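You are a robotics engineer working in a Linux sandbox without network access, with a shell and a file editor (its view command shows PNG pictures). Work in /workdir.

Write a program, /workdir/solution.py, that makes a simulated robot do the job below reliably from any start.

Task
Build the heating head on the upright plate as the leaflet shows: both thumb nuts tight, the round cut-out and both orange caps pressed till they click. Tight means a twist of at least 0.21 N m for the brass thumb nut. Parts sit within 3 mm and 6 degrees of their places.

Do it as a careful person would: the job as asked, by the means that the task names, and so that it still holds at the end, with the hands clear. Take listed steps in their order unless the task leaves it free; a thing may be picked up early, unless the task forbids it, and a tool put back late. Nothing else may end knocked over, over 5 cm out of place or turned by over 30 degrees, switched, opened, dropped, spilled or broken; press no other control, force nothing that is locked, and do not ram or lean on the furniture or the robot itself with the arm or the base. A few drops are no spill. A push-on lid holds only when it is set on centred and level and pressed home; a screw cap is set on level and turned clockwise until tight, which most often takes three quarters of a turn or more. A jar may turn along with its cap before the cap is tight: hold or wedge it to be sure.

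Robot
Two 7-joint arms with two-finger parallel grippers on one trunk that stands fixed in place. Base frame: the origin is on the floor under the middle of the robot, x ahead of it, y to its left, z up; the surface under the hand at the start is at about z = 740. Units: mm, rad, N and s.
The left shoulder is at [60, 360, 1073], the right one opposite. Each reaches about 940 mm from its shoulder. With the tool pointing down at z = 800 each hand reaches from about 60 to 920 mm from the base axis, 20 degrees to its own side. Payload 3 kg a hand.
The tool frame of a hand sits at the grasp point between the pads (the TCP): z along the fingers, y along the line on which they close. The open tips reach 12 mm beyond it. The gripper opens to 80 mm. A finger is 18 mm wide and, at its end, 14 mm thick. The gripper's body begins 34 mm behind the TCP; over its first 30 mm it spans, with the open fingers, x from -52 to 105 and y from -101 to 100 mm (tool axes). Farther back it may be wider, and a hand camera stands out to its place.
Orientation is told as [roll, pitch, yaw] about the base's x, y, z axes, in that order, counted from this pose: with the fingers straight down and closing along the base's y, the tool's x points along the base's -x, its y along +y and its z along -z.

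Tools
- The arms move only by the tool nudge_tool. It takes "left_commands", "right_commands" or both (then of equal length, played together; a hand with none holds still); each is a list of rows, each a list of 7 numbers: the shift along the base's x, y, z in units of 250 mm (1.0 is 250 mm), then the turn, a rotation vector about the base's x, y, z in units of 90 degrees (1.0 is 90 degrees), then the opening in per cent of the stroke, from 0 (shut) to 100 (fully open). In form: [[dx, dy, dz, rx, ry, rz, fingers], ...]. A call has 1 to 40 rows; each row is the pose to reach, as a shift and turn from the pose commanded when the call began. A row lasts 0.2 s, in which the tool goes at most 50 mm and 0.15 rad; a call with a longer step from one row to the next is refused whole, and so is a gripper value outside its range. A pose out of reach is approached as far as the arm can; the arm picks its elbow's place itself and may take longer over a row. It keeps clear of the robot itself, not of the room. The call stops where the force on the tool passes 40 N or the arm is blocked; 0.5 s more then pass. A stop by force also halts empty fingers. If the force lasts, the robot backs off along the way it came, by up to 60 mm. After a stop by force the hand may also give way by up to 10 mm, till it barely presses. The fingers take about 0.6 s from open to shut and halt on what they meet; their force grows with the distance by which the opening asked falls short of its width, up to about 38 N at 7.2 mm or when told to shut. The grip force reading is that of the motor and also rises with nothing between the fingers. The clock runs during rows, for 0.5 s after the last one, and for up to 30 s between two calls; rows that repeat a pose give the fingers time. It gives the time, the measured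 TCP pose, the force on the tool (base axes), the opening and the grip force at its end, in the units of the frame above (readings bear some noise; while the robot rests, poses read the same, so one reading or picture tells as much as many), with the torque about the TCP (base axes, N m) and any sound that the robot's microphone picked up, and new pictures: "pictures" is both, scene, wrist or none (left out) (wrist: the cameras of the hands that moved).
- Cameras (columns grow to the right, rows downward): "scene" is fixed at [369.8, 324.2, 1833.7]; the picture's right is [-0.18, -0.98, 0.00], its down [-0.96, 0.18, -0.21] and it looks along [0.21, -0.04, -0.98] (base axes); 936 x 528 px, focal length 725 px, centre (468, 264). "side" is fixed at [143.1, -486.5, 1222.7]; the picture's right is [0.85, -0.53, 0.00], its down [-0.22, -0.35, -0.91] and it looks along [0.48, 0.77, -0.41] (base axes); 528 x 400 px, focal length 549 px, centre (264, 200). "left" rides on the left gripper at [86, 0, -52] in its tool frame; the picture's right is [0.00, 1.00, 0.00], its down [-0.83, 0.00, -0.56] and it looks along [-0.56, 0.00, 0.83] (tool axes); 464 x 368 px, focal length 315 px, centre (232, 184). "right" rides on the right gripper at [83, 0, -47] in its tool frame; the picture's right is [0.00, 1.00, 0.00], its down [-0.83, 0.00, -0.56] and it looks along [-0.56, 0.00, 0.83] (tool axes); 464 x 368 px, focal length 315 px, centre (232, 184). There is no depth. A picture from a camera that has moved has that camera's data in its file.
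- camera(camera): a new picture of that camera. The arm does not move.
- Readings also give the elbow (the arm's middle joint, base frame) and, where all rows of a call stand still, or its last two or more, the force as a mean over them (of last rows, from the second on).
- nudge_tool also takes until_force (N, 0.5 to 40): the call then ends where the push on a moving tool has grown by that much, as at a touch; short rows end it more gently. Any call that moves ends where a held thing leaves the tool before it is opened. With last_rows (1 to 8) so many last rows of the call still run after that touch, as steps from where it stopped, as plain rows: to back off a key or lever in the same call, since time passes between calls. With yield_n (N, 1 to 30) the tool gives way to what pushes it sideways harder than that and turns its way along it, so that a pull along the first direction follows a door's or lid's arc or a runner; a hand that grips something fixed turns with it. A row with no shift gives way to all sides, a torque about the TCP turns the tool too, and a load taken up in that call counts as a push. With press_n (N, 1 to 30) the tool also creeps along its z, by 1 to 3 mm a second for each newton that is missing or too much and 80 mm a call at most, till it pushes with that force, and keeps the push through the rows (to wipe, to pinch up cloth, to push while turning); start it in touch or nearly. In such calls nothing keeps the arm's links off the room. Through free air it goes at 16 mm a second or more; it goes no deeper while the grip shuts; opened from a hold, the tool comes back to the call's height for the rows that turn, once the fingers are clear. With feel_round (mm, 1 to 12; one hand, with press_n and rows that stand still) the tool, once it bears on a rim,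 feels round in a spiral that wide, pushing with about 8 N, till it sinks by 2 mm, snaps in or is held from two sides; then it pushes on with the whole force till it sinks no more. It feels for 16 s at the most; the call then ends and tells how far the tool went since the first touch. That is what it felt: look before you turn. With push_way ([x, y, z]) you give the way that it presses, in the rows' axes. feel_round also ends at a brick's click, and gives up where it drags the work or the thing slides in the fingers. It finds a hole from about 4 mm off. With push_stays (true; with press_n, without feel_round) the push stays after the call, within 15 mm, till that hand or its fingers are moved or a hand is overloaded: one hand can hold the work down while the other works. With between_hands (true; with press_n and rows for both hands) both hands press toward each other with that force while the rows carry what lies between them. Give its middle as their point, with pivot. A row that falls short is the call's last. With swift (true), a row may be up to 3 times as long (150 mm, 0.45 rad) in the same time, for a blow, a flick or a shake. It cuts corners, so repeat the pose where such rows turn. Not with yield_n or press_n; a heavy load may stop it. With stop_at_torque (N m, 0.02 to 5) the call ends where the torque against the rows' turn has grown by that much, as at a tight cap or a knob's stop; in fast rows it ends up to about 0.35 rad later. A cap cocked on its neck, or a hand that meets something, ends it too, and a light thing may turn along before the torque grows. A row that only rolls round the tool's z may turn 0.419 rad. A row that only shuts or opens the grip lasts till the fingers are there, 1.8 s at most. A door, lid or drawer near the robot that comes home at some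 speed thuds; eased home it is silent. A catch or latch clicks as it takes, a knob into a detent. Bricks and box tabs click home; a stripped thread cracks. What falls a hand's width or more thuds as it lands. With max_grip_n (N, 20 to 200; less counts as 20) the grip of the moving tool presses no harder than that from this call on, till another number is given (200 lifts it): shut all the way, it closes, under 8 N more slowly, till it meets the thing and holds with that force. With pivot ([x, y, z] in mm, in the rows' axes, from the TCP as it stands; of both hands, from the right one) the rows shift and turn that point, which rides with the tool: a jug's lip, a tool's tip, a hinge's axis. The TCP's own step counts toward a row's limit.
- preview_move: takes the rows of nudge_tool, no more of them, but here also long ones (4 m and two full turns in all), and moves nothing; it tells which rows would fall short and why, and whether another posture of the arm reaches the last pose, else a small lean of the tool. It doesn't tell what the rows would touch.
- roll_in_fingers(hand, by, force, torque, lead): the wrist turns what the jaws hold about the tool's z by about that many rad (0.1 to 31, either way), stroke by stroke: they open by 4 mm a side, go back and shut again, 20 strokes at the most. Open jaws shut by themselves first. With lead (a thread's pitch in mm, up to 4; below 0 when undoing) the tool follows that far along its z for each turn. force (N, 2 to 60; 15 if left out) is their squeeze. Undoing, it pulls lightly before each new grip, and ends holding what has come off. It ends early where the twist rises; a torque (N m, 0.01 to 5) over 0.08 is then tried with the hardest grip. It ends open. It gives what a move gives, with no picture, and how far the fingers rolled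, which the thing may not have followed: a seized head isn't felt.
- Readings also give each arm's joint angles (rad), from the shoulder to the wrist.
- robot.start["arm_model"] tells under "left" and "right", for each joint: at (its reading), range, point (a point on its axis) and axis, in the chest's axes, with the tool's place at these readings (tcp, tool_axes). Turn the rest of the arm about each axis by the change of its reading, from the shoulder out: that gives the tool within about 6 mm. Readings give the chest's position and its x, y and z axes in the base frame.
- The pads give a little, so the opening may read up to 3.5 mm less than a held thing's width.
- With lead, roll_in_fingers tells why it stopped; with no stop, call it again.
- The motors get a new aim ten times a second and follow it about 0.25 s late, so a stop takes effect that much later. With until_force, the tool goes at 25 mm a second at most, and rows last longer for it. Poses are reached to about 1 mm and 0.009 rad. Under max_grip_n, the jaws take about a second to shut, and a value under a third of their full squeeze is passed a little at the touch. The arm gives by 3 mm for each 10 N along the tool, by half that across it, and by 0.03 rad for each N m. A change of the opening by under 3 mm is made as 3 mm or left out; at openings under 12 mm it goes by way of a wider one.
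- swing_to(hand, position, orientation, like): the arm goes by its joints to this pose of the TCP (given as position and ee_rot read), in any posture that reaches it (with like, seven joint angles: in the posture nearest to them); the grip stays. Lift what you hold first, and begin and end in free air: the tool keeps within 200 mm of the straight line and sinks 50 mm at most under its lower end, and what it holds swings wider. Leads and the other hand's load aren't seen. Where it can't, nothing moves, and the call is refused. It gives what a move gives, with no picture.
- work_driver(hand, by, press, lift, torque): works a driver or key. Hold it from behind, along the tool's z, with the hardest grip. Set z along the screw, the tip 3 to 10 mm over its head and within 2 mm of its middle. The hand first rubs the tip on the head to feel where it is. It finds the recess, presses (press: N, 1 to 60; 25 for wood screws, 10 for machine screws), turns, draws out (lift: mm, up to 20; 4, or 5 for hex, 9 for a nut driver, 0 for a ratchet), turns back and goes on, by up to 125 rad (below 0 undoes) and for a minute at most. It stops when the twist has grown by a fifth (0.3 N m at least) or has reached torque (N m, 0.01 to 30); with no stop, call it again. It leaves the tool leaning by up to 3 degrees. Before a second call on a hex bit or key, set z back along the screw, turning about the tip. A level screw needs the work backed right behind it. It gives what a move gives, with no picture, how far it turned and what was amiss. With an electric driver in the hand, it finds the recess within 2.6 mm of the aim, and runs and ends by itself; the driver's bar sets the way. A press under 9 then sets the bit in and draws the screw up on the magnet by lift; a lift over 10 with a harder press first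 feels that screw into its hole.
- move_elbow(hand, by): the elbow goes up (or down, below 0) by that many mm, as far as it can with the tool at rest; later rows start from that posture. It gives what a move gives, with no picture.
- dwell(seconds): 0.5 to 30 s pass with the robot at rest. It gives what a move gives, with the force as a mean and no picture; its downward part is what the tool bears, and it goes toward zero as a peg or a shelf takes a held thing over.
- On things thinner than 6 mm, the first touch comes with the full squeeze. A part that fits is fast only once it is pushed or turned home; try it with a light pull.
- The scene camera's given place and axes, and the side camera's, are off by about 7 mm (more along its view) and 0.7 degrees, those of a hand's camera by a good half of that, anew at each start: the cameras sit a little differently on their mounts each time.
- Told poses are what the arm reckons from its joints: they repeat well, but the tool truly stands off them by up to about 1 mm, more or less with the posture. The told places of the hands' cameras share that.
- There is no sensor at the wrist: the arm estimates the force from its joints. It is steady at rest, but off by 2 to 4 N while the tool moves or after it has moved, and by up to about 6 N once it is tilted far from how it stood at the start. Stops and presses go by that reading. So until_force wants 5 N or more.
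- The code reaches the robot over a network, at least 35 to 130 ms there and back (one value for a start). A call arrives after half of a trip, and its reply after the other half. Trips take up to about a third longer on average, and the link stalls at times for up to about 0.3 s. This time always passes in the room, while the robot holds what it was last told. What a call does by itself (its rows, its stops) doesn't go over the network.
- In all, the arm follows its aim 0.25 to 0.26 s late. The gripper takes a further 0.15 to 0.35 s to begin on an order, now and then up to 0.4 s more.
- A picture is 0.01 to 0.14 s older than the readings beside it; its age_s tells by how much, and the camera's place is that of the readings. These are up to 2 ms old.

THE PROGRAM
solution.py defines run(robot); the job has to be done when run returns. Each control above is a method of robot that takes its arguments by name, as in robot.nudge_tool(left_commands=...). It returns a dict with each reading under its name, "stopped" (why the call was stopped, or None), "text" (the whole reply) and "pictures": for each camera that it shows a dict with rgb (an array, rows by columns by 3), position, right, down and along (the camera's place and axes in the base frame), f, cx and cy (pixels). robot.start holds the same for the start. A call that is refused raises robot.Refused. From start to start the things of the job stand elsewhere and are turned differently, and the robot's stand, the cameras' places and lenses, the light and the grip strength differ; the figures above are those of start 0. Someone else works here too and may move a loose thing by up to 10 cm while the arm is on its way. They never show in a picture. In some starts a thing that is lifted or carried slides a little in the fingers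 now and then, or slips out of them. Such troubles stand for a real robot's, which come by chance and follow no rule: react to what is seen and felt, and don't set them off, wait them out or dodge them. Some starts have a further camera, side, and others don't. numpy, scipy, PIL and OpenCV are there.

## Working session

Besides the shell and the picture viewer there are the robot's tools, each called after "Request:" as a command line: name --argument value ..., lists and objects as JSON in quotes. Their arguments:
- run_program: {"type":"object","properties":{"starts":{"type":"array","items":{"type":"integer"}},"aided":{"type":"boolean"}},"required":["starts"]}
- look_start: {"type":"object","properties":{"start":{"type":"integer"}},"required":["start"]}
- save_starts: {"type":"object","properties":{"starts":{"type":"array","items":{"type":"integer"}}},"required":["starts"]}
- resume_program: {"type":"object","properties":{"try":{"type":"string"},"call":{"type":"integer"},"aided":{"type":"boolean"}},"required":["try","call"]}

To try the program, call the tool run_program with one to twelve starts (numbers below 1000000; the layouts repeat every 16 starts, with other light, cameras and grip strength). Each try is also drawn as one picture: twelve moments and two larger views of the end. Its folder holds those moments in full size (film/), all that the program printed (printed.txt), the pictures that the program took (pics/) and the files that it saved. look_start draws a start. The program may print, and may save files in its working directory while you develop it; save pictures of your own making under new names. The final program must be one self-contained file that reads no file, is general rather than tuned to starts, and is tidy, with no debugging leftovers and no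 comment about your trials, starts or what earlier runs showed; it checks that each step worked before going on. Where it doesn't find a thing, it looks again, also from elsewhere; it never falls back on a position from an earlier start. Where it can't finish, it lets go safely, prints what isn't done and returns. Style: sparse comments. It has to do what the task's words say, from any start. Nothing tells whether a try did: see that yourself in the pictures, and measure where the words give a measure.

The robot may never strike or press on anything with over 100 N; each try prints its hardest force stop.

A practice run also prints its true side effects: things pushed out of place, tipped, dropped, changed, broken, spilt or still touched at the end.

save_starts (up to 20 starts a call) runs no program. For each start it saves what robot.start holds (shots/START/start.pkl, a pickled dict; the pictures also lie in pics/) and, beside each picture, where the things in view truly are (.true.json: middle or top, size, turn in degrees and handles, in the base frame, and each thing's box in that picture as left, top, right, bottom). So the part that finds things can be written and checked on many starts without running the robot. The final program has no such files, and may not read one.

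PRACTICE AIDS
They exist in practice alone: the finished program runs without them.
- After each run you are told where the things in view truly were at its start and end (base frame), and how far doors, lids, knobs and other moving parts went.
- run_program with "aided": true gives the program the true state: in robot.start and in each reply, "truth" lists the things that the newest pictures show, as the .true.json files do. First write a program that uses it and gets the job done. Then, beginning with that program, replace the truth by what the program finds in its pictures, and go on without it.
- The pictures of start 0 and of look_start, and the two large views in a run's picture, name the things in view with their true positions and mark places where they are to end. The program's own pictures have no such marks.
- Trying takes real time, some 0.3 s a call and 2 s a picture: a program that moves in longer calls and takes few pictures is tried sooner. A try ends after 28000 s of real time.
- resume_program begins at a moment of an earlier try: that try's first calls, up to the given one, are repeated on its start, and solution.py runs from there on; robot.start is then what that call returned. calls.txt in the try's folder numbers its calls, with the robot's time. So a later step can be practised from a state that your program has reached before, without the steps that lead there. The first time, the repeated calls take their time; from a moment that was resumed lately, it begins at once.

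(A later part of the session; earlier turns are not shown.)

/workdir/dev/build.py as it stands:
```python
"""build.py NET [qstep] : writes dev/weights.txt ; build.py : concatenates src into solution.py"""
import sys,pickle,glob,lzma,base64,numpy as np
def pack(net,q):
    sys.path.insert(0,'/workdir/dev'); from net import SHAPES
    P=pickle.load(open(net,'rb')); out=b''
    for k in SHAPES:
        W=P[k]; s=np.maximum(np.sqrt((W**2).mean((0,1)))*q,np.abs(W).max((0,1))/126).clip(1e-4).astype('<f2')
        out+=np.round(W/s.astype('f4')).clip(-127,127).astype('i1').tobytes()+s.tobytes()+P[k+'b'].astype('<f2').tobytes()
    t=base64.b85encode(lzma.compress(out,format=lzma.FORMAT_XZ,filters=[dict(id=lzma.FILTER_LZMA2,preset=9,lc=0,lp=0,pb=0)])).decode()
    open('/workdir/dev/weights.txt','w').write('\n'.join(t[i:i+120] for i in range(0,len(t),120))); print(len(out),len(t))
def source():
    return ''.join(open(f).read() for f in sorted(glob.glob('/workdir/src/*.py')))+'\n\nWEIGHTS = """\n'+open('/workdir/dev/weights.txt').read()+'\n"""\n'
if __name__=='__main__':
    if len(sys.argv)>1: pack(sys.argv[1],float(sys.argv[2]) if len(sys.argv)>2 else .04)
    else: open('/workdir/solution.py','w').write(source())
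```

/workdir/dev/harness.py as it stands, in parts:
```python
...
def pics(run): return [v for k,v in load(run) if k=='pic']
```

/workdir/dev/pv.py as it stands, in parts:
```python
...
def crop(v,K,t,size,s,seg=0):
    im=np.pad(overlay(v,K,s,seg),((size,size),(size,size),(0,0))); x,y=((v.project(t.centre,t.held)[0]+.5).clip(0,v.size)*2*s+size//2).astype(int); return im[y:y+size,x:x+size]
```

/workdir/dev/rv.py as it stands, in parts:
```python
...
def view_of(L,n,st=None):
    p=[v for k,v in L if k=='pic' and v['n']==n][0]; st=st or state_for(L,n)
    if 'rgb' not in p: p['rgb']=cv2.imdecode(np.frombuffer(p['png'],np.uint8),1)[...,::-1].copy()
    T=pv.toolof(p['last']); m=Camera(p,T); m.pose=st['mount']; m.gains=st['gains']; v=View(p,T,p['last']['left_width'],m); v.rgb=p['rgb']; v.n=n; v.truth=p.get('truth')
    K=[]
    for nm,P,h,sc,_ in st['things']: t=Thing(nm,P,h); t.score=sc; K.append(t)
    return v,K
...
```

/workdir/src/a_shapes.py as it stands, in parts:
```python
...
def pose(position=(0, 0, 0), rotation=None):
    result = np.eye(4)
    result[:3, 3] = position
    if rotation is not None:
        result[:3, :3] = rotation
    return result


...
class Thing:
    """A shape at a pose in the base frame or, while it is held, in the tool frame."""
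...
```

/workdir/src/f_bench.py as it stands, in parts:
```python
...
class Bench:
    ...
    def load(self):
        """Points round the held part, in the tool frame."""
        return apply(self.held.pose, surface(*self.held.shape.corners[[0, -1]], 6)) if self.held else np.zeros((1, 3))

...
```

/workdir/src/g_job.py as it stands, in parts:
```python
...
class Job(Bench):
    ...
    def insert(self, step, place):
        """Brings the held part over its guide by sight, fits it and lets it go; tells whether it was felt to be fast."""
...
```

Request:
run_program --starts '[160,162,164,166,167,170,173]' --aided true

```text
start 160: the program ran to its end; ended at 737 s after 370 calls; force stops 0; side effects: none; picture: runs/036_start160/film.png
truly, at the start (base frame, mm): hairpin heating element middle [632.0, 525.0, 804.0], turned -90.0 degrees; brass heat sensor middle [522.0, 412.0, 763.0], turned 21.0 degrees; red thermal link middle [477.0, 520.0, 758.0], turned 118.0 degrees; blue ceramic bead middle [684.0, 158.0, 746.0], turned -140.0 degrees; steel spacer middle [758.0, 261.0, 749.0], turned -62.0 degrees; white ceramic bush middle [574.0, 503.0, 775.0], turned -90.0 degrees; blue ceramic bead middle [655.0, -139.0, 746.0], turned -8.0 degrees; steel spacer middle [642.0, 156.0, 757.0], turned 92.0 degrees; white ceramic bush middle [574.0, 463.0, 775.0], turned -90.0 degrees; steel heat shield middle [722.0, 548.0, 746.0], turned -91.0 degrees; brown insulating pad middle [571.0, 252.0, 745.0], turned 95.0 degrees; black flange middle [744.0, 29.0, 746.0], turned 40.0 degrees; yellow earth tag middle [605.0, 83.0, 753.0], turned -102.0 degrees; steel washer middle [632.0, 38.0, 749.0], turned -94.0 degrees; brass thumb nut middle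 [507.0, -10.0, 747.0], turned -165.0 degrees; orange terminal cap middle [714.0, 417.0, 746.0], turned -75.0 degrees
truly, at the end (base frame, mm): hairpin heating element middle [632.0, 525.0, 804.0], turned -90.0 degrees; brass heat sensor middle [655.0, 263.0, 847.0], turned -43.0 degrees; red thermal link middle [655.0, 337.0, 850.0], turned 153.0 degrees; blue ceramic bead middle [684.0, 158.0, 746.0], turned -140.0 degrees; steel spacer middle [782.0, 273.0, 747.0], turned -68.0 degrees; white ceramic bush middle [574.0, 503.0, 775.0], turned -90.0 degrees; blue ceramic bead middle [655.0, -139.0, 746.0], turned -8.0 degrees; steel spacer middle [655.0, 356.0, 863.0], turned 123.0 degrees; white ceramic bush middle [574.0, 463.0, 775.0], turned -90.0 degrees; steel heat shield middle [722.0, 548.0, 746.0], turned -91.0 degrees; brown insulating pad middle [571.0, 252.0, 745.0], turned 95.0 degrees; black flange middle [744.0, 29.0, 746.0], turned 40.0 degrees; yellow earth tag middle [605.0, 83.0, 753.0], turned -102.0 degrees; steel washer middle [632.0, 38.0, 749.0], turned -94.0 degrees; brass thumb nut middle [507.0, -10.0, 747.0], turned -165.0 degrees; orange terminal cap middle [714.0, 417.0, 746.0], turned -75.0 degrees
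Stopped: x. Not fitted: spacer, shield, pad, flange, tag, washer.
END calls 371 t 736.8 cpu 187 236:there is no room to take the spacer | 243:there is no room to take the spacer | 250:there is no room to take the spacer | 257:there is no room to take the spacer | 264:there is no room to take the spacer | 271:there is no room to take the spacer | 278:there is no room to take the spacer | 285:there is no room to take the spacer | 292:there is no room to take the spacer | 299:there is no room to take the spacer | 306:there is no room to take the spacer | 313:there is no room to take the space

start 162: the program ran to its end; ended at 925 s after 479 calls; force stops 0; side effects: none; picture: runs/036_start162/film.png
truly, at the start (base frame, mm): hairpin heating element middle [582.0, 475.0, 804.0], turned -90.0 degrees; brass heat sensor middle [630.0, 479.0, 763.0], turned 5.0 degrees; red thermal link middle [486.0, 393.0, 758.0], turned 67.0 degrees; blue ceramic bead middle [692.0, -35.0, 746.0], turned 1.0 degrees; steel spacer middle [529.0, -97.0, 749.0], turned 133.0 degrees; white ceramic bush middle [524.0, 453.0, 775.0], turned -90.0 degrees; blue ceramic bead middle [646.0, -45.0, 746.0], turned -78.0 degrees; steel spacer middle [488.0, 181.0, 749.0], turned -10.0 degrees; white ceramic bush middle [524.0, 413.0, 775.0], turned -90.0 degrees; steel heat shield middle [707.0, 436.0, 746.0], turned -93.0 degrees; brown insulating pad middle [416.0, 268.0, 745.0], turned 7.0 degrees; black flange middle [687.0, 66.0, 746.0], turned 58.0 degrees; yellow earth tag middle [559.0, 36.0, 753.0], turned -80.0 degrees; steel washer middle [536.0, 79.0, 749.0], turned -73.0 degrees; brass thumb nut middle [783.0, -2.0, 747.0], turned 125.0 degrees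; orange terminal cap middle [445.0, 433.0, 746.0], turned -98.0 degrees
truly, at the end (base frame, mm): hairpin heating element middle [582.0, 475.0, 804.0], turned -90.0 degrees; brass heat sensor middle [608.0, 442.0, 747.0], turned -172.0 degrees; red thermal link middle [605.0, 287.0, 850.0], turned 93.0 degrees; blue ceramic bead middle [692.0, -35.0, 746.0], turned 1.0 degrees; steel spacer middle [605.0, 306.0, 863.0], turned 144.0 degrees; white ceramic bush middle [524.0, 453.0, 775.0], turned -90.0 degrees; blue ceramic bead middle [646.0, -45.0, 746.0], turned -78.0 degrees; steel spacer middle [401.0, 227.0, 747.0], turned 16.0 degrees; white ceramic bush middle [524.0, 413.0, 775.0], turned -90.0 degrees; steel heat shield middle [444.0, 725.0, 746.0], turned -105.0 degrees; brown insulating pad middle [415.0, 270.0, 745.0], turned 6.0 degrees; black flange middle [687.0, 66.0, 746.0], turned 58.0 degrees; yellow earth tag middle [559.0, 36.0, 753.0], turned -80.0 degrees; steel washer middle [536.0, 79.0, 749.0], turned -73.0 degrees; brass thumb nut middle [783.0, -2.0, 747.0], turned 125.0 degrees; orange terminal cap middle [445.0, 433.0, 746.0], turned -98.0 degrees
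Stopped: x. Not fitted: spacer, shield, pad, flange, tag, washer.
END calls 481 t 924.9 cpu 169 163:there is no room to take the sensor | 170:there is no room to take the sensor | 200:there is no room to take the sensor | 231:there is no room to take the sensor | 238:there is no room to take the sensor | 246:there is no room to take the sensor | 253:there is no room to take the sensor | 263:there is no room to take the sensor | 272:there is no room to take the sensor | FAILED sensor | FAILED spacer

start 164: the program ran to its end; ended at 1280 s after 683 calls; force stops 1, the hardest at 40 N; side effects: none; picture: runs/036_start164/film.png
truly, at the start (base frame, mm): hairpin heating element middle [582.0, 525.0, 804.0], turned -90.0 degrees; brass heat sensor middle [477.0, 755.0, 763.0], turned 52.0 degrees; red thermal link middle [524.0, 262.0, 758.0], turned -90.0 degrees; blue ceramic bead middle [500.0, 323.0, 746.0], turned 123.0 degrees; steel spacer middle [683.0, 60.0, 749.0], turned -179.0 degrees; white ceramic bush middle [524.0, 503.0, 775.0], turned -90.0 degrees; blue ceramic bead middle [690.0, 336.0, 746.0], turned -135.0 degrees; steel spacer middle [457.0, -87.0, 749.0], turned 89.0 degrees; white ceramic bush middle [524.0, 463.0, 775.0], turned -90.0 degrees; steel heat shield middle [377.0, 278.0, 746.0], turned -179.0 degrees; brown insulating pad middle [370.0, 514.0, 745.0], turned -95.0 degrees; black flange middle [702.0, 169.0, 746.0], turned 40.0 degrees; yellow earth tag middle [559.0, 97.0, 753.0], turned -97.0 degrees; steel washer middle [565.0, 22.0, 749.0], turned -93.0 degrees; brass thumb nut middle [468.0, 167.0, 747.0], turned -68.0 degrees; orange terminal cap middle [469.0, 378.0, 746.0], turned 164.0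 degrees
truly, at the end (base frame, mm): hairpin heating element middle [582.0, 525.0, 804.0], turned -90.0 degrees; brass heat sensor middle [605.0, 263.0, 847.0], turned -52.0 degrees; red thermal link middle [605.0, 337.0, 850.0], turned 162.0 degrees; blue ceramic bead middle [500.0, 323.0, 746.0], turned 123.0 degrees; steel spacer middle [605.0, 243.0, 863.0], turned 146.0 degrees; white ceramic bush middle [524.0, 503.0, 775.0], turned -90.0 degrees; blue ceramic bead middle [690.0, 336.0, 746.0], turned -135.0 degrees; steel spacer middle [605.0, 355.0, 863.0], turned 171.0 degrees; white ceramic bush middle [524.0, 463.0, 775.0], turned -90.0 degrees; steel heat shield middle [605.0, 299.0, 868.0], turned 90.0 degrees; brown insulating pad middle [605.0, 300.0, 879.0], turned -90.0 degrees; black flange middle [605.0, 300.0, 890.0], turned 90.0 degrees; yellow earth tag middle [590.0, 356.0, 899.0], turned -90.0 degrees; steel washer middle [605.0, 244.0, 895.0], turned -83.0 degrees; brass thumb nut middle [412.0, 171.0, 747.0], turned -71.0 degrees; orange terminal cap middle [469.0, 378.0, 746.0], turned 164.0 degrees
END calls 683 t 1279.5 cpu 200

start 166: the program ran to its end; ended at 1134 s after 624 calls; force stops 0; side effects: none; picture: runs/036_start166/film.png
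truly, at the start (base frame, mm): hairpin heating element middle [582.0, 675.0, 804.0], turned -90.0 degrees; brass heat sensor middle [510.0, 578.0, 763.0], turned -166.0 degrees; red thermal link middle [470.0, 552.0, 758.0], turned -129.0 degrees; blue ceramic bead middle [636.0, 591.0, 746.0], turned 65.0 degrees; steel spacer middle [382.0, 215.0, 749.0], turned -137.0 degrees; white ceramic bush middle [524.0, 653.0, 775.0], turned -90.0 degrees; blue ceramic bead middle [688.0, 501.0, 746.0], turned 135.0 degrees; steel spacer middle [463.0, 159.0, 749.0], turned -81.0 degrees; white ceramic bush middle [524.0, 613.0, 775.0], turned -90.0 degrees; steel heat shield middle [641.0, 892.0, 746.0], turned 99.0 degrees; brown insulating pad middle [407.0, 403.0, 745.0], turned -12.0 degrees; black flange middle [727.0, 289.0, 746.0], turned 108.0 degrees; yellow earth tag middle [552.0, 263.0, 757.0], turned -96.0 degrees; steel washer middle [546.0, 187.0, 749.0], turned -115.0 degrees; brass thumb nut middle [632.0, 106.0, 747.0], turned 81.0 degrees; orange terminal cap middle [745.0, 689.0, 746.0], turned -85.0 degrees
truly, at the end (base frame, mm): hairpin heating element middle [582.0, 675.0, 804.0], turned -90.0 degrees; brass heat sensor middle [605.0, 413.0, 847.0], turned -136.0 degrees; red thermal link middle [606.0, 487.0, 850.0], turned -107.0 degrees; blue ceramic bead middle [636.0, 591.0, 746.0], turned 65.0 degrees; steel spacer middle [605.0, 394.0, 863.0], turned -138.0 degrees; white ceramic bush middle [524.0, 653.0, 775.0], turned -90.0 degrees; blue ceramic bead middle [688.0, 501.0, 746.0], turned 135.0 degrees; steel spacer middle [605.0, 506.0, 863.0], turned -147.0 degrees; white ceramic bush middle [524.0, 613.0, 775.0], turned -90.0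 degrees; steel heat shield middle [606.0, 451.0, 868.0], turned 90.0 degrees; brown insulating pad middle [605.0, 450.0, 879.0], turned 90.0 degrees; black flange middle [605.0, 449.0, 890.0], turned 90.0 degrees; yellow earth tag middle [591.0, 506.0, 899.0], turned -90.0 degrees; steel washer middle [605.0, 394.0, 895.0], turned -139.0 degrees; brass thumb nut middle [632.0, 106.0, 747.0], turned 81.0 degrees; orange terminal cap middle [745.0, 689.0, 746.0], turned -85.0 degrees
END calls 624 t 1133.9 cpu 189

start 167: the program ran to its end; ended at 1199 s after 643 calls; force stops 0; side effects: none; picture: runs/036_start167/film.png
truly, at the start (base frame, mm): hairpin heating element middle [632.0, 575.0, 804.0], turned -90.0 degrees; brass heat sensor middle [527.0, 714.0, 763.0], turned 76.0 degrees; red thermal link middle [692.0, 588.0, 758.0], turned -93.0 degrees; blue ceramic bead middle [518.0, 294.0, 746.0], turned 121.0 degrees; steel spacer middle [556.0, -62.0, 749.0], turned 178.0 degrees; white ceramic bush middle [574.0, 553.0, 775.0], turned -90.0 degrees; blue ceramic bead middle [498.0, 239.0, 746.0], turned 22.0 degrees; steel spacer middle [695.0, 137.0, 749.0], turned 151.0 degrees; white ceramic bush middle [574.0, 513.0, 775.0], turned -90.0 degrees; steel heat shield middle [828.0, 690.0, 746.0], turned -168.0 degrees; brown insulating pad middle [420.0, 350.0, 745.0], turned -50.0 degrees; black flange middle [773.0, 25.0, 746.0], turned 94.0 degrees; yellow earth tag middle [600.0, 133.0, 753.0], turned -91.0 degrees; steel washer middle [619.0, 72.0, 754.0], turned -83.0 degrees; brass thumb nut middle [786.0, 363.0, 747.0], turned 165.0 degrees; orange terminal cap middle [430.0, 551.0, 746.0], turned 150.0 degrees
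truly, at the end (base frame, mm): hairpin heating element middle [632.0, 575.0, 804.0], turned -90.0 degrees; brass heat sensor middle [655.0, 313.0, 847.0], turned -1.0 degrees; red thermal link middle [655.0, 387.0, 850.0], turned -132.0 degrees; blue ceramic bead middle [518.0, 294.0, 746.0], turned 121.0 degrees; steel spacer middle [655.0, 406.0, 863.0], turned -141.0 degrees; white ceramic bush middle [574.0, 553.0, 775.0], turned -90.0 degrees; blue ceramic bead middle [498.0, 239.0, 746.0], turned 22.0 degrees; steel spacer middle [655.0, 295.0, 863.0], turned -131.0 degrees; white ceramic bush middle [574.0, 513.0, 775.0], turned -90.0 degrees; steel heat shield middle [655.0, 350.0, 868.0], turned 90.0 degrees; brown insulating pad middle [655.0, 350.0, 879.0], turned -90.0 degrees; black flange middle [655.0, 350.0, 890.0], turned 90.0 degrees; yellow earth tag middle [640.0, 406.0, 899.0], turned -90.0 degrees; steel washer middle [817.0, -98.0, 747.0], turned 149.0 degrees; brass thumb nut middle [484.0, 410.0, 747.0], turned 168.0 degrees; orange terminal cap middle [430.0, 551.0, 746.0], turned 150.0 degrees
END calls 644 t 1199.1 cpu 221 FAILED washer

start 170: the program ran to its end; ended at 1487 s after 791 calls; force stops 1, the hardest at 40 N; side effects: none; picture: runs/036_start170/film.png
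truly, at the start (base frame, mm): hairpin heating element middle [582.0, 575.0, 804.0], turned -90.0 degrees; brass heat sensor middle [551.0, 413.0, 763.0], turned 148.0 degrees; red thermal link middle [581.0, 455.0, 758.0], turned 41.0 degrees; blue ceramic bead middle [737.0, 0.0, 746.0], turned 163.0 degrees; steel spacer middle [521.0, 311.0, 749.0], turned -62.0 degrees; white ceramic bush middle [524.0, 553.0, 775.0], turned -90.0 degrees; blue ceramic bead middle [476.0, 336.0, 746.0], turned 13.0 degrees; steel spacer middle [542.0, 2.0, 749.0], turned 74.0 degrees; white ceramic bush middle [524.0, 513.0, 775.0], turned -90.0 degrees; steel heat shield middle [684.0, 534.0, 746.0], turned -79.0 degrees; brown insulating pad middle [359.0, 285.0, 745.0], turned -27.0 degrees; black flange middle [412.0, 89.0, 746.0], turned -11.0 degrees; yellow earth tag middle [551.0, 171.0, 762.0], turned -87.0 degrees; steel washer middle [558.0, 118.0, 749.0], turned -105.0 degrees; brass thumb nut middle [720.0, 53.0, 747.0], turned 131.0 degrees; orange terminal cap middle [476.0, 532.0, 746.0], turned 122.0 degrees
truly, at the end (base frame, mm): hairpin heating element middle [582.0, 575.0, 804.0], turned -90.0 degrees; brass heat sensor middle [605.0, 314.0, 847.0], turned 135.0 degrees; red thermal link middle [605.0, 387.0, 850.0], turned -106.0 degrees; blue ceramic bead middle [737.0, 0.0, 746.0], turned 163.0 degrees; steel spacer middle [605.0, 295.0, 863.0], turned -13.0 degrees; white ceramic bush middle [524.0, 553.0, 775.0], turned -90.0 degrees; blue ceramic bead middle [476.0, 336.0, 746.0], turned 13.0 degrees; steel spacer middle [605.0, 407.0, 863.0], turned 52.0 degrees; white ceramic bush middle [524.0, 513.0, 775.0], turned -90.0 degrees; steel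 heat shield middle [605.0, 351.0, 868.0], turned 90.0 degrees; brown insulating pad middle [605.0, 351.0, 879.0], turned 90.0 degrees; black flange middle [605.0, 351.0, 890.0], turned 90.0 degrees; yellow earth tag middle [591.0, 406.0, 899.0], turned -90.0 degrees; steel washer middle [605.0, 295.0, 895.0], turned 63.0 degrees; brass thumb nut middle [720.0, 53.0, 747.0], turned 131.0 degrees; orange terminal cap middle [476.0, 532.0, 746.0], turned 122.0 degrees
END calls 791 t 1486.8 cpu 244 562:the arm was stopped on its way

start 173: the program ran to its end; ended at 960 s after 490 calls; force stops 0; side effects: none; picture: runs/036_start173/film.png
truly, at the start (base frame, mm): hairpin heating element middle [632.0, 525.0, 804.0], turned -90.0 degrees; brass heat sensor middle [724.0, 666.0, 763.0], turned 36.0 degrees; red thermal link middle [552.0, 354.0, 758.0], turned -160.0 degrees; blue ceramic bead middle [482.0, 55.0, 746.0], turned -32.0 degrees; steel spacer middle [556.0, 237.0, 749.0], turned 141.0 degrees; white ceramic bush middle [574.0, 503.0, 775.0], turned -90.0 degrees; blue ceramic bead middle [695.0, 61.0, 746.0], turned -12.0 degrees; steel spacer middle [400.0, 23.0, 749.0], turned -64.0 degrees; white ceramic bush middle [574.0, 463.0, 775.0], turned -90.0 degrees; steel heat shield middle [410.0, 399.0, 746.0], turned 6.0 degrees; brown insulating pad middle [417.0, 199.0, 745.0], turned -98.0 degrees; black flange middle [793.0, 45.0, 746.0], turned -126.0 degrees; yellow earth tag middle [604.0, 107.0, 753.0], turned -66.0 degrees; steel washer middle [609.0, 58.0, 749.0], turned -81.0 degrees; brass thumb nut middle [739.0, 236.0, 747.0], turned -155.0 degrees; orange terminal cap middle [706.0, 478.0, 746.0], turned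 15.0 degrees
truly, at the end (base frame, mm): hairpin heating element middle [632.0, 525.0, 804.0], turned -90.0 degrees; brass heat sensor middle [883.0, 808.0, 747.0], turned 125.0 degrees; red thermal link middle [655.0, 337.0, 850.0], turned 16.0 degrees; blue ceramic bead middle [482.0, 55.0, 746.0], turned -32.0 degrees; steel spacer middle [624.0, 193.0, 747.0], turned 41.0 degrees; white ceramic bush middle [574.0, 503.0, 775.0], turned -90.0 degrees; blue ceramic bead middle [695.0, 61.0, 746.0], turned -12.0 degrees; steel spacer middle [655.0, 356.0, 863.0], turned -156.0 degrees; white ceramic bush middle [574.0, 463.0, 775.0], turned -90.0 degrees; steel heat shield middle [410.0, 399.0, 746.0], turned 6.0 degrees; brown insulating pad middle [417.0, 199.0, 745.0], turned -98.0 degrees; black flange middle [793.0, 45.0, 746.0], turned -126.0 degrees; yellow earth tag middle [604.0, 107.0, 753.0], turned -66.0 degrees; steel washer middle [609.0, 58.0, 749.0], turned -81.0 degrees; brass thumb nut middle [739.0, 236.0, 747.0], turned -155.0 degrees; orange terminal cap middle [706.0, 478.0, 746.0], turned 15.0 degrees
Stopped: x. Not fitted: spacer, shield, pad, flange, tag, washer.
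END calls 492 t 960.1 cpu 279 180:there is no room to take the sensor | 187:there is no room to take the sensor | 194:there is no room to take the sensor | 201:there is no room to take the sensor | 208:there is no room to take the sensor | 215:there is no room to take the sensor | 222:there is no room to take the sensor | 229:there is no room to take the sensor | 236:there is no room to take the sensor | 243:there is no room to take the sensor | 250:there is no room to take the sensor | 257:there is no room to take the senso
```

```bash
cd /workdir/dev; cat n6.log; cat lg; for r in 160 162 173 167; do echo == $r; grep -n "^#" ../runs/036_start$r/calls.log | grep -E "STEP|DROP|DRAG|SET DOWN|seize|FAILED" | cut -c1-150 | awk '!/DRAG/||c++<3' | head -40; done
```

```text
0.17 step 5356 syn/real [[0.2082, 0.0909], [0.1313, 0.073]]
0.33 step 11316 syn/real [[0.2027, 0.0893], [0.1318, 0.0723]]
0.50 step 19011 syn/real [[0.1932, 0.0858], [0.123, 0.07]]
0.67 step 26919 syn/real [[0.1698, 0.0786], [0.101, 0.0597]]
0.83 step 36691 syn/real [[0.1456, 0.0703], [0.0894, 0.0548]]
#!/bin/bash
# lg RUN FROM TO : compact call log
awk -v a=${2:-0} -v b=${3:-99999} '{ if ($1 ~ /^[0-9]+$/) n=$1; if (n>=a && n<=b) print }' /workdir/runs/$1*/calls.log | grep -v -e " camera " -e "# pic" | sed -e 's/stopped in row [0-9]* (left hand): the force on the tool changed.*/TOUCH/' -e 's/stops so far: [0-9]*, the hardest at [0-9]* N//' -e 's/ rot([^)]*)//' -e 's/until_force/uf/' -e 's/ t=[0-9]* l / /' | cut -c1-${W:-200}
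== 160
68:# === STEP 0 link call 66 cpu 42 mem 272
79:# seize link:1.12[476.9 520.  757.4] [1, 0, 0] open 23 cost 0.2 firm True corr [0.19, -0.11, -0.78]
86:# TEST DROP link
110:# seize link:1.13[441.9 495.3 757.5] [-148, 0, 0] open 23 cost 0.5 firm True corr [-0.08, -0.23, -0.67]
135:# === STEP 1 sensor call 116 cpu 56 mem 272
146:# seize sensor:1.18[521.4 412.4 762.3] [83, 0, 0] open 23 cost 0.0 firm True corr [-0.17, -0.13, -0.47]
153:# TEST DROP sensor
182:# seize sensor:1.16[515.4 378.  762. ] [-25, 0, 0] open 23 cost 0.0 firm True corr [0.19, -0.08, -0.71]
207:# === STEP 2 spacer call 170 cpu 71 mem 272
219:# seize spacer:1.12[758.  261.5 748.4] [-153, 10, 0] open 23 cost 9.2 firm True corr [0.07, -0.26, -0.54]
226:# TEST DROP spacer
246:# seize spacer:1.12[641.7 156.9 755.8] [-133, 0, 0] open 26 cost 0.0 firm True corr [0.02, 0.12, 0.42]
271:# === STEP 3 spacer call 218 cpu 84 mem 272
294:# DRAG spacer:0.83[781.3 273.  747.6]t94
304:# DRAG spacer:0.76[781.8 273.3 747.8]t93
314:# DRAG spacer:0.80[781.7 273.1 747.2]t94
482:# FAILED spacer too many calls in this step
== 162
70:# === STEP 0 link call 68 cpu 41 mem 270
84:# seize link:1.11[486.5 392.7 757.8] [-14, 0, 0] open 23 cost 0.2 firm True corr [0.12, -0.12, -0.49]
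91:# TEST DROP link
122:# seize link:1.10[473.  440.  757.9] [8, 0, 0] open 23 cost 0.2 firm True corr [0.15, 0.09, -0.38]
149:# === STEP 1 sensor call 130 cpu 55 mem 270
162:# seize sensor:1.13[630.6 478.5 762.8] [-41, 10, 0] open 23 cost 0.4 firm True corr [0.05, 0.06, -0.17]
169:# TEST DROP sensor
190:# DRAG sensor:0.99[608.2 442.  746.3]t88
200:# DRAG sensor:0.99[608.6 441.6 746.4]t90
216:# seize shield:1.23[707.1 435.3 746.1] [87, 0, 0] open 60 cost 2.5 firm True corr [-0.07, -0.23, -0.01]
223:# TEST DROP shield
238:# DRAG sensor:0.78[607.8 442.2 746.6]t87
256:# seize shield:1.24[694.7 453.7 745.9] [-98, 0, 0] open 63 cost 0.0 firm True corr [0.09, 0.28, -0.12]
263:# SET DOWN shield:1.23[ 0.9 -0.   7.6] True
342:# FAILED sensor too many calls in this step
345:# === STEP 2 spacer call 283 cpu 104 mem 270
356:# seize spacer:1.15[487.5 181.1 748.4] [-56, 0, 0] open 26 cost 0.0 firm True corr [-0.07, -0.15, -0.47]
363:# TEST DROP spacer
381:# seize spacer:1.12[529.1 -97.4 748.3] [-85, 0, 0] open 26 cost 0.0 firm True corr [0.06, -0.18, -0.5]
406:# === STEP 3 spacer call 328 cpu 114 mem 270
596:# FAILED spacer too many calls in this step
== 173
69:# === STEP 0 link call 67 cpu 44 mem 270
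80:# seize link:1.10[552.3 353.7 757.5] [2, 0, 0] open 23 cost 0.2 firm True corr [0.14, -0.15, -0.73]
87:# TEST DROP link
109:# seize link:0.81[529.4 358.1 745.5]t91 [-30, 0, 0] open 23 cost 11.0 firm True corr [0.26, -0.13, -0.41]
116:# SET DOWN link:0.95[10.5  0.1  8.2]t93 True
133:# seize link:0.87[480.3 221.2 745.6]t91 [-120, -30, 0] open 23 cost 7.6 firm True corr [-0.26, 0.01, -0.53]
159:# === STEP 1 sensor call 136 cpu 65 mem 270
170:# seize sensor:1.18[724.3 665.6 762.3] [-147, 0, 0] open 23 cost 0.0 firm True corr [0.04, 0.08, -0.47]
177:# TEST DROP sensor
216:# DRAG sensor:1.07[883.2 808.2 747.3]t89
226:# DRAG sensor:1.05[883.4 808.  747.2]t88
236:# DRAG sensor:1.07[883.5 808.1 747.2]t89
369:# FAILED sensor too many calls in this step
372:# === STEP 2 spacer call 289 cpu 209 mem 275
383:# seize spacer:1.15[555.3 236.4 748.2] [-40, 0, 0] open 26 cost 0.0 firm True corr [0.16, -0.06, -0.61]
390:# TEST DROP spacer
413:# seize spacer:1.14[399.5  22.4 748.2] [-4, 0, 0] open 26 cost 0.0 firm True corr [0.11, -0.27, -0.55]
438:# === STEP 3 spacer call 339 cpu 218 mem 275
630:# FAILED spacer too many calls in this step
== 167
67:# === STEP 0 link call 65 cpu 43 mem 270
78:# seize link:1.12[692.5 588.4 758.1] [-150, 0, 0] open 23 cost 0.2 firm True corr [0.17, 0.09, -0.21]
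85:# TEST DROP link
107:# seize link:0.75[675.1 628.  745.7]t91 [-125, -30, 0] open 23 cost 8.9 firm True corr [0.51, -0.46, -0.42]
133:# === STEP 1 sensor call 114 cpu 58 mem 270
149:# seize sensor:1.19[526.3 714.3 762.5] [-17, 0, 0] open 23 cost 0.0 firm True corr [0.16, 0.13, -0.34]
156:# TEST DROP sensor
181:# seize sensor:0.86[586.5 696.5 746.1]t90 [-18, -30, 0] open 23 cost 6.6 firm True corr [-0.19, 0.17, -0.44]
213:# === STEP 2 spacer call 176 cpu 72 mem 270
225:# seize spacer:1.11[694.6 137.  748.1] [68, 0, 0] open 26 cost 0.0 firm True corr [-0.16, -0.19, 0.15]
232:# TEST DROP spacer
250:# seize spacer:1.15[555.8 -62.2 747.6] [-105, 0, 0] open 26 cost 0.0 firm True corr [0.03, -0.1, 0.28]
275:# === STEP 3 spacer call 222 cpu 82 mem 270
293:# seize spacer:1.13[688.7 128.1 748.2] [-177, 0, 0] open 26 cost 0.0 firm True corr [0.27, -0.29, -0.63]
318:# === STEP 4 shield call 253 cpu 90 mem 270
329:# seize nut:1.16[786.4 363.6 746.3] [-33, 0, 0] open 38 cost 0.7 firm True corr [-0.09, -0.01, 0.1]
336:# SET DOWN nut:1.22[-0.5  0.2 11.2] True
366:# seize shield:1.05[828.2 689.1 746.2]t178 [12, -20, 0] open 63 cost 17.7 firm True corr [-0.09, 0.1, 0.04]
373:# TEST DROP shield
395:# seize shield:1.23[785.  706.5 745.5] [12, -10, 0] open 63 cost 0.4 firm True corr [0.03, 0.37, -0.51]
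423:# === STEP 5 pad call 336 cpu 135 mem 270
436:# seize pad:1.25[420.3 349.9 745.1] [-50, 10, 0] open 54 cost 1.0 firm True corr [-0.16, 0.1, -0.01]
443:# TEST DROP pad
465:# seize pad:1.25[395.2 369.7 745.1] [-50, 0, 0] open 54 cost 1.5 firm True corr [-0.11, 0.26, 0.05]
490:# === STEP 6 flange call 386 cpu 146 mem 270
501:# seize flange:1.17[772.8  25.3 746.1] [-86, -10, 0] open 60 cost 1.0 firm True corr [0.07, 0.07, -0.34]
508:# TEST DROP flange
530:# seize flange:1.16[736.4  10.9 746. ] [-86, 0, 0] open 60 cost 0.4 firm True corr [0.14, -0.06, -0.47]
555:# === STEP 7 tag call 434 cpu 157 mem 270
568:# seize tag:1.17[600.2 133.2 752.6] [179, 0, 0] open 26 cost 0.8 firm True corr [0.06, -0.18, -0.43]
575:# TEST DROP tag
597:# seize tag:1.17[518.3 112.1 744.2] [-2, 0, 0] open 26 cost 0.1 firm True corr [0.07, 0.01, -0.65]
625:# === STEP 8 washer call 487 cpu 167 mem 270
641:# seize washer:0.87[619.3  72.7 752.5]t46 [-151, 40, 0] open 26 cost 1.0 firm True corr [0.0, -0.06, -0.21]
648:# TEST DROP washer
812:# FAILED washer too many calls in this step
```

```bash
cd /workdir/dev; grep "^#" ../runs/036_start162/calls.log | awk '/STEP 2/{p=1} p' | grep -v -e "# pic" -e "# head" -e "# held" | cut -c1-210 | head -32; echo; grep "^#" ../runs/036_start173/calls.log | awk '/STEP 2/{p=1} p' | grep -v -e "# pic" -e "# head" -e "# held" | cut -c1-210 | head -30
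```

```text
# === STEP 2 spacer call 283 cpu 104 mem 270
# review [286, 289] - spacer:1.06[487.7 181.3 748.9] + spacer:1.15[487.6 181.2 748.8] err[-0.4  0.2 -0.2]
# seize spacer:1.15[487.5 181.1 748.4] [-56, 0, 0] open 26 cost 0.0 firm True corr [-0.07, -0.15, -0.47]
# TEST DROP spacer
# SETBACK pick the spacer slipped out of the fingers
# review [306, 309] - spacer:1.05[529.6 -97.3 748.9] + spacer:1.12[529.  -97.3 748.8] err[ 0.  -0.3 -0.2]
# seize spacer:1.12[529.1 -97.4 748.3] [-85, 0, 0] open 26 cost 0.0 firm True corr [0.06, -0.18, -0.5]
# insert spacer (0, 56.0, 0) [-74, -1, 0]
# verified spacer:1.06[605.8 306.4 863.4] [0.1 0.3 0.7]r[-0.  -1.   0.3]
# === STEP 3 spacer call 328 cpu 114 mem 270
# review [331, 334] - cutout:0.64[618.5 378.6 747.9]t96 + cutout:0.76[618.4 378.8 748.2]t92
# review [337] -  + 
# review [337, 340] -  + 
# review [337, 340, 343] -  + 
# review [340, 343, 346] -  + 
# review [343, 346, 349] -  + 
# review [346, 349, 352] -  + 
# review [349, 352, 355] -  + washer:0.57[572.6  37.4 750.9]
# review [358, 361] - washer:0.57[572.6  37.4 750.9] + 
# review [352, 355, 364] -  + 
# review [355, 364, 367] -  + 
# review [364, 367, 371] -  + 
# review [367, 371, 374] -  + 
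# review [371, 374, 377] -  + 
# review [374, 377, 380] -  + sensor:0.66[614.3 440.1 795.4]t142
# review [377, 380, 383] -  + 
# review [380, 383, 386] -  + 
# review [383, 386, 390] -  + 
# review [386, 390, 397] -  + 
# review [390, 397, 400] - cutout:0.76[618.4 378.8 748.2]t92 sensor:0.66[614.3 440.1 795.4]t142 + 
# review [397, 400, 403] -  + 
# review [400, 403, 406] -  + 

# === STEP 2 spacer call 289 cpu 209 mem 275
# review [292, 295] - spacer:1.04[555.9 236.2 749. ] + spacer:1.15[555.1 236.5 748.8] err[-0.9 -0.5 -0.2]
# seize spacer:1.15[555.3 236.4 748.2] [-40, 0, 0] open 26 cost 0.0 firm True corr [0.16, -0.06, -0.61]
# TEST DROP spacer
# SETBACK pick the spacer slipped out of the fingers
# review [312, 318] - spacer:1.02[399.8  22.2 749.3] + spacer:1.14[399.4  22.7 748.7] err[-0.6 -0.3 -0.3]
# seize spacer:1.14[399.5  22.4 748.2] [-4, 0, 0] open 26 cost 0.0 firm True corr [0.11, -0.27, -0.55]
# insert spacer (0, 56.0, 0) [-91, -1, 0]
# verified spacer:1.05[655.2 356.  862.2] [ 0.1 -0.1 -0. ]r[ 0.5 -1.1  0.8]
# === STEP 3 spacer call 339 cpu 218 mem 275
# review [342, 345] - cutout:0.60[565.4 644.2 747. ]t106 + cutout:0.79[563.3 643.7 747.8]t91
# review [348] -  + spacer:0.78[625.8 190.3 745.9]t26 err[ 1.8 -2.7 -1.1]
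# review [351, 354] - spacer:0.78[625.8 190.3 745.9]t26 + 
# review [348, 357] -  + 
# review [348, 357, 360] -  + 
# review [357, 360, 363] -  + spacer:0.48[475.7 381.7 748. ]t90
# review [366, 369] - spacer:0.48[475.7 381.7 748. ]t90 + 
# review [360, 363, 372] -  + 
# review [363, 372, 375] -  + 
# review [372, 375, 378] -  + 
# review [375, 378, 381] -  + 
# review [378, 381, 384] -  + 
# review [381, 384, 387] -  + 
# review [384, 387, 390] -  + 
# review [387, 390, 393] -  + sensor:0.38[ 599.1 -165.5  756.5]t120
# review [390, 393, 397] -  + 
# review [393, 397, 400] -  + 
# review [397, 400, 403] -  + 
# review [400, 403, 406] -  + 
# review [403, 406, 409] -  + 
```

```bash
cd /workdir/dev; cat pv.py; python3 - <<'E'
from devrun import *
import rv,pv
cols=[]
for run,c,ns in (('036_start173',(624,193,747),(348,351,354)),('036_start162',(401,227,747),None),('036_start160',(782,273,747),(232,235))):
    L=harness.load(run,False); pics={v['n']:v for k,v in L if k=='pic'}; c=np.array(c,float)
    def show(n):
        p=pics[n]; l=(c-p['position'])@np.transpose([p['right'],p['down'],p['along']]); return max(abs(l[0]/l[2])/.6,abs(l[1]/l[2])/.45)<1 and l[2]>0
    ns=[n for n in pics if n>(ns or [330])[0]-4 and show(n)][:3]; print(ns)
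    for n in ns:
        v,K=rv.view_of(L,n); t=Thing('spacer',pose(c-(0,0,9)))
        cols.append(np.vstack([pv.crop(v,[],t,200,4,seg=g) for g in(0,1)]))
cv2.imwrite('/workdir/v/a.png',np.hstack(cols)[...,::-1])
E
```

```text
"""overlay helpers"""
from devrun import *
import synth
NAMES=dict(element='element',link='link',sensor='sensor',bead='bead',spacer='spacer',shield='shield',pad='pad',flange='flange',tag='tag',washer='washer',nut='nut',cutout='cut-out',bush='bush',cap='cap',plate='plate',leaflet='leaflet')
def toolof(o): return pose(o['left_position'],Rotation.from_euler('xyz',o['left_ee_rot']).as_matrix())@DOWN
def overlay(v,K,s=1,seg=0):
    w=Window(v,(),(),detail=1); w.scale=2*s; w.backdrop=(-1,0,0.); o,l,near=w.draw([*K,v.fingers]); key=np.where(near>0,o*100+l+1,0)
    if seg:
        up=lambda a:cv2.resize(a,None,fx=2*s,fy=2*s).argmax(-1); im=synth.colour(up(v.classes)*3+up(v.kinds))
    else: im=cv2.resize(np.ascontiguousarray(v.rgb),None,fx=s,fy=s,interpolation=cv2.INTER_CUBIC)
    e=(key!=np.roll(key,1,0))|(key!=np.roll(key,1,1)); im[e]=(255,255,255) if seg else (0,255,255); return im
def crop(v,K,t,size,s,seg=0):
    im=np.pad(overlay(v,K,s,seg),((size,size),(size,size),(0,0))); x,y=((v.project(t.centre,t.held)[0]+.5).clip(0,v.size)*2*s+size//2).astype(int); return im[y:y+size,x:x+size]
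[348, 351, 354]
[337, 340, 352]
[230, 233, 236]
```

View /workdir/v/a.png

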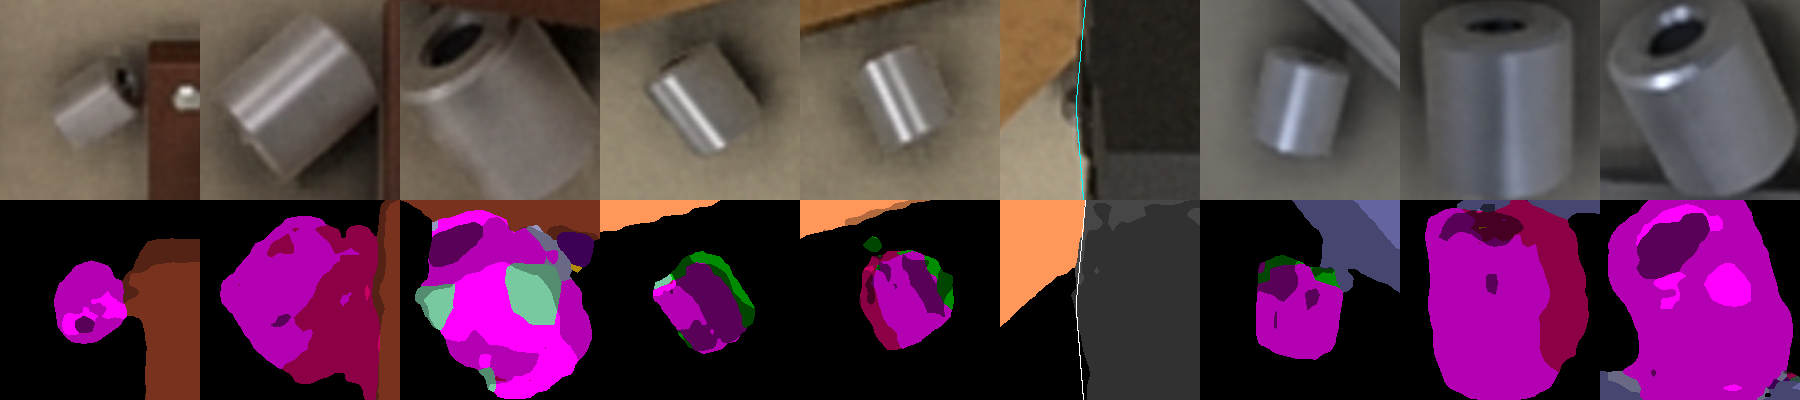

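```bash
cd /workdir/dev; while pgrep -f "net.py out" >/dev/null; do sleep 3; done; tail -1 n6.log; cp weights.txt weights_n4.txt; python3 build.py n6.pkl; cat > /tmp/sp.py <<'E'
import sys; sys.path.insert(0,'/workdir/dev')
from devrun import *
import rv,pv
cols=[]
for run,c,ns in (('036_start173',(624,193,747),(348,351,354)),('036_start162',(401,227,747),(337,340)),('036_start160',(782,273,747),(230,233,236))):
    L=harness.load(run,False); c=np.array(c,float)
    for n in ns:
        v,K=rv.view_of(L,n); t=Thing('spacer',pose(c-(0,0,9)))
        cols.append(np.vstack([pv.crop(v,[],t,200,4,seg=g) for g in(0,1)]))
cv2.imwrite('/workdir/v/a.png',np.hstack(cols)[...,::-1])
E
python3 /tmp/sp.py; python3 findtest.py 0 $(ls ../runs | grep '^035_start')
```

```text
end 45739 [[0.129, 0.0646], [0.0718, 0.0473]]
111908 116215
035_start144 t67 ['0.65/1/1', '0.47/45/66', '-', '0.56/1/0', '0.45/6/7', '0.49/11/9'] 1.7s
035_start145 t89 ['0.65/1/0', '0.45/5/2', '0.68/1/1', '0.60/1/0', '0.60/1/1', '0.63/1/1'] 2.4s
035_start147 t90 ['0.70/1/0', '0.67/1/1', '-', '0.69/1/0', '0.64/1/0', '0.60/1/0'] 3.0s
035_start149 t86 ['0.63/6/1', '0.71/1/1', '0.63/7/0', '0.53/0/1', '0.65/2/0', '0.59/6/5'] 1.8s
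035_start152 t87 ['0.62/1/1', '0.70/1/3', '0.68/2/1', '0.57/1/1', '0.63/1/0', '0.62/1/1'] 2.9s
035_start155 t89 ['0.52/1/4', '0.67/1/1', '0.73/1/1', '0.61/1/1', '0.62/1/1', '0.70/1/0'] 1.6s
035_start158 t104 ['0.68/1/0', '0.58/1/2', '0.48/20/28', '0.48/3/10', '-', '0.58/1/0'] 2.4s
```

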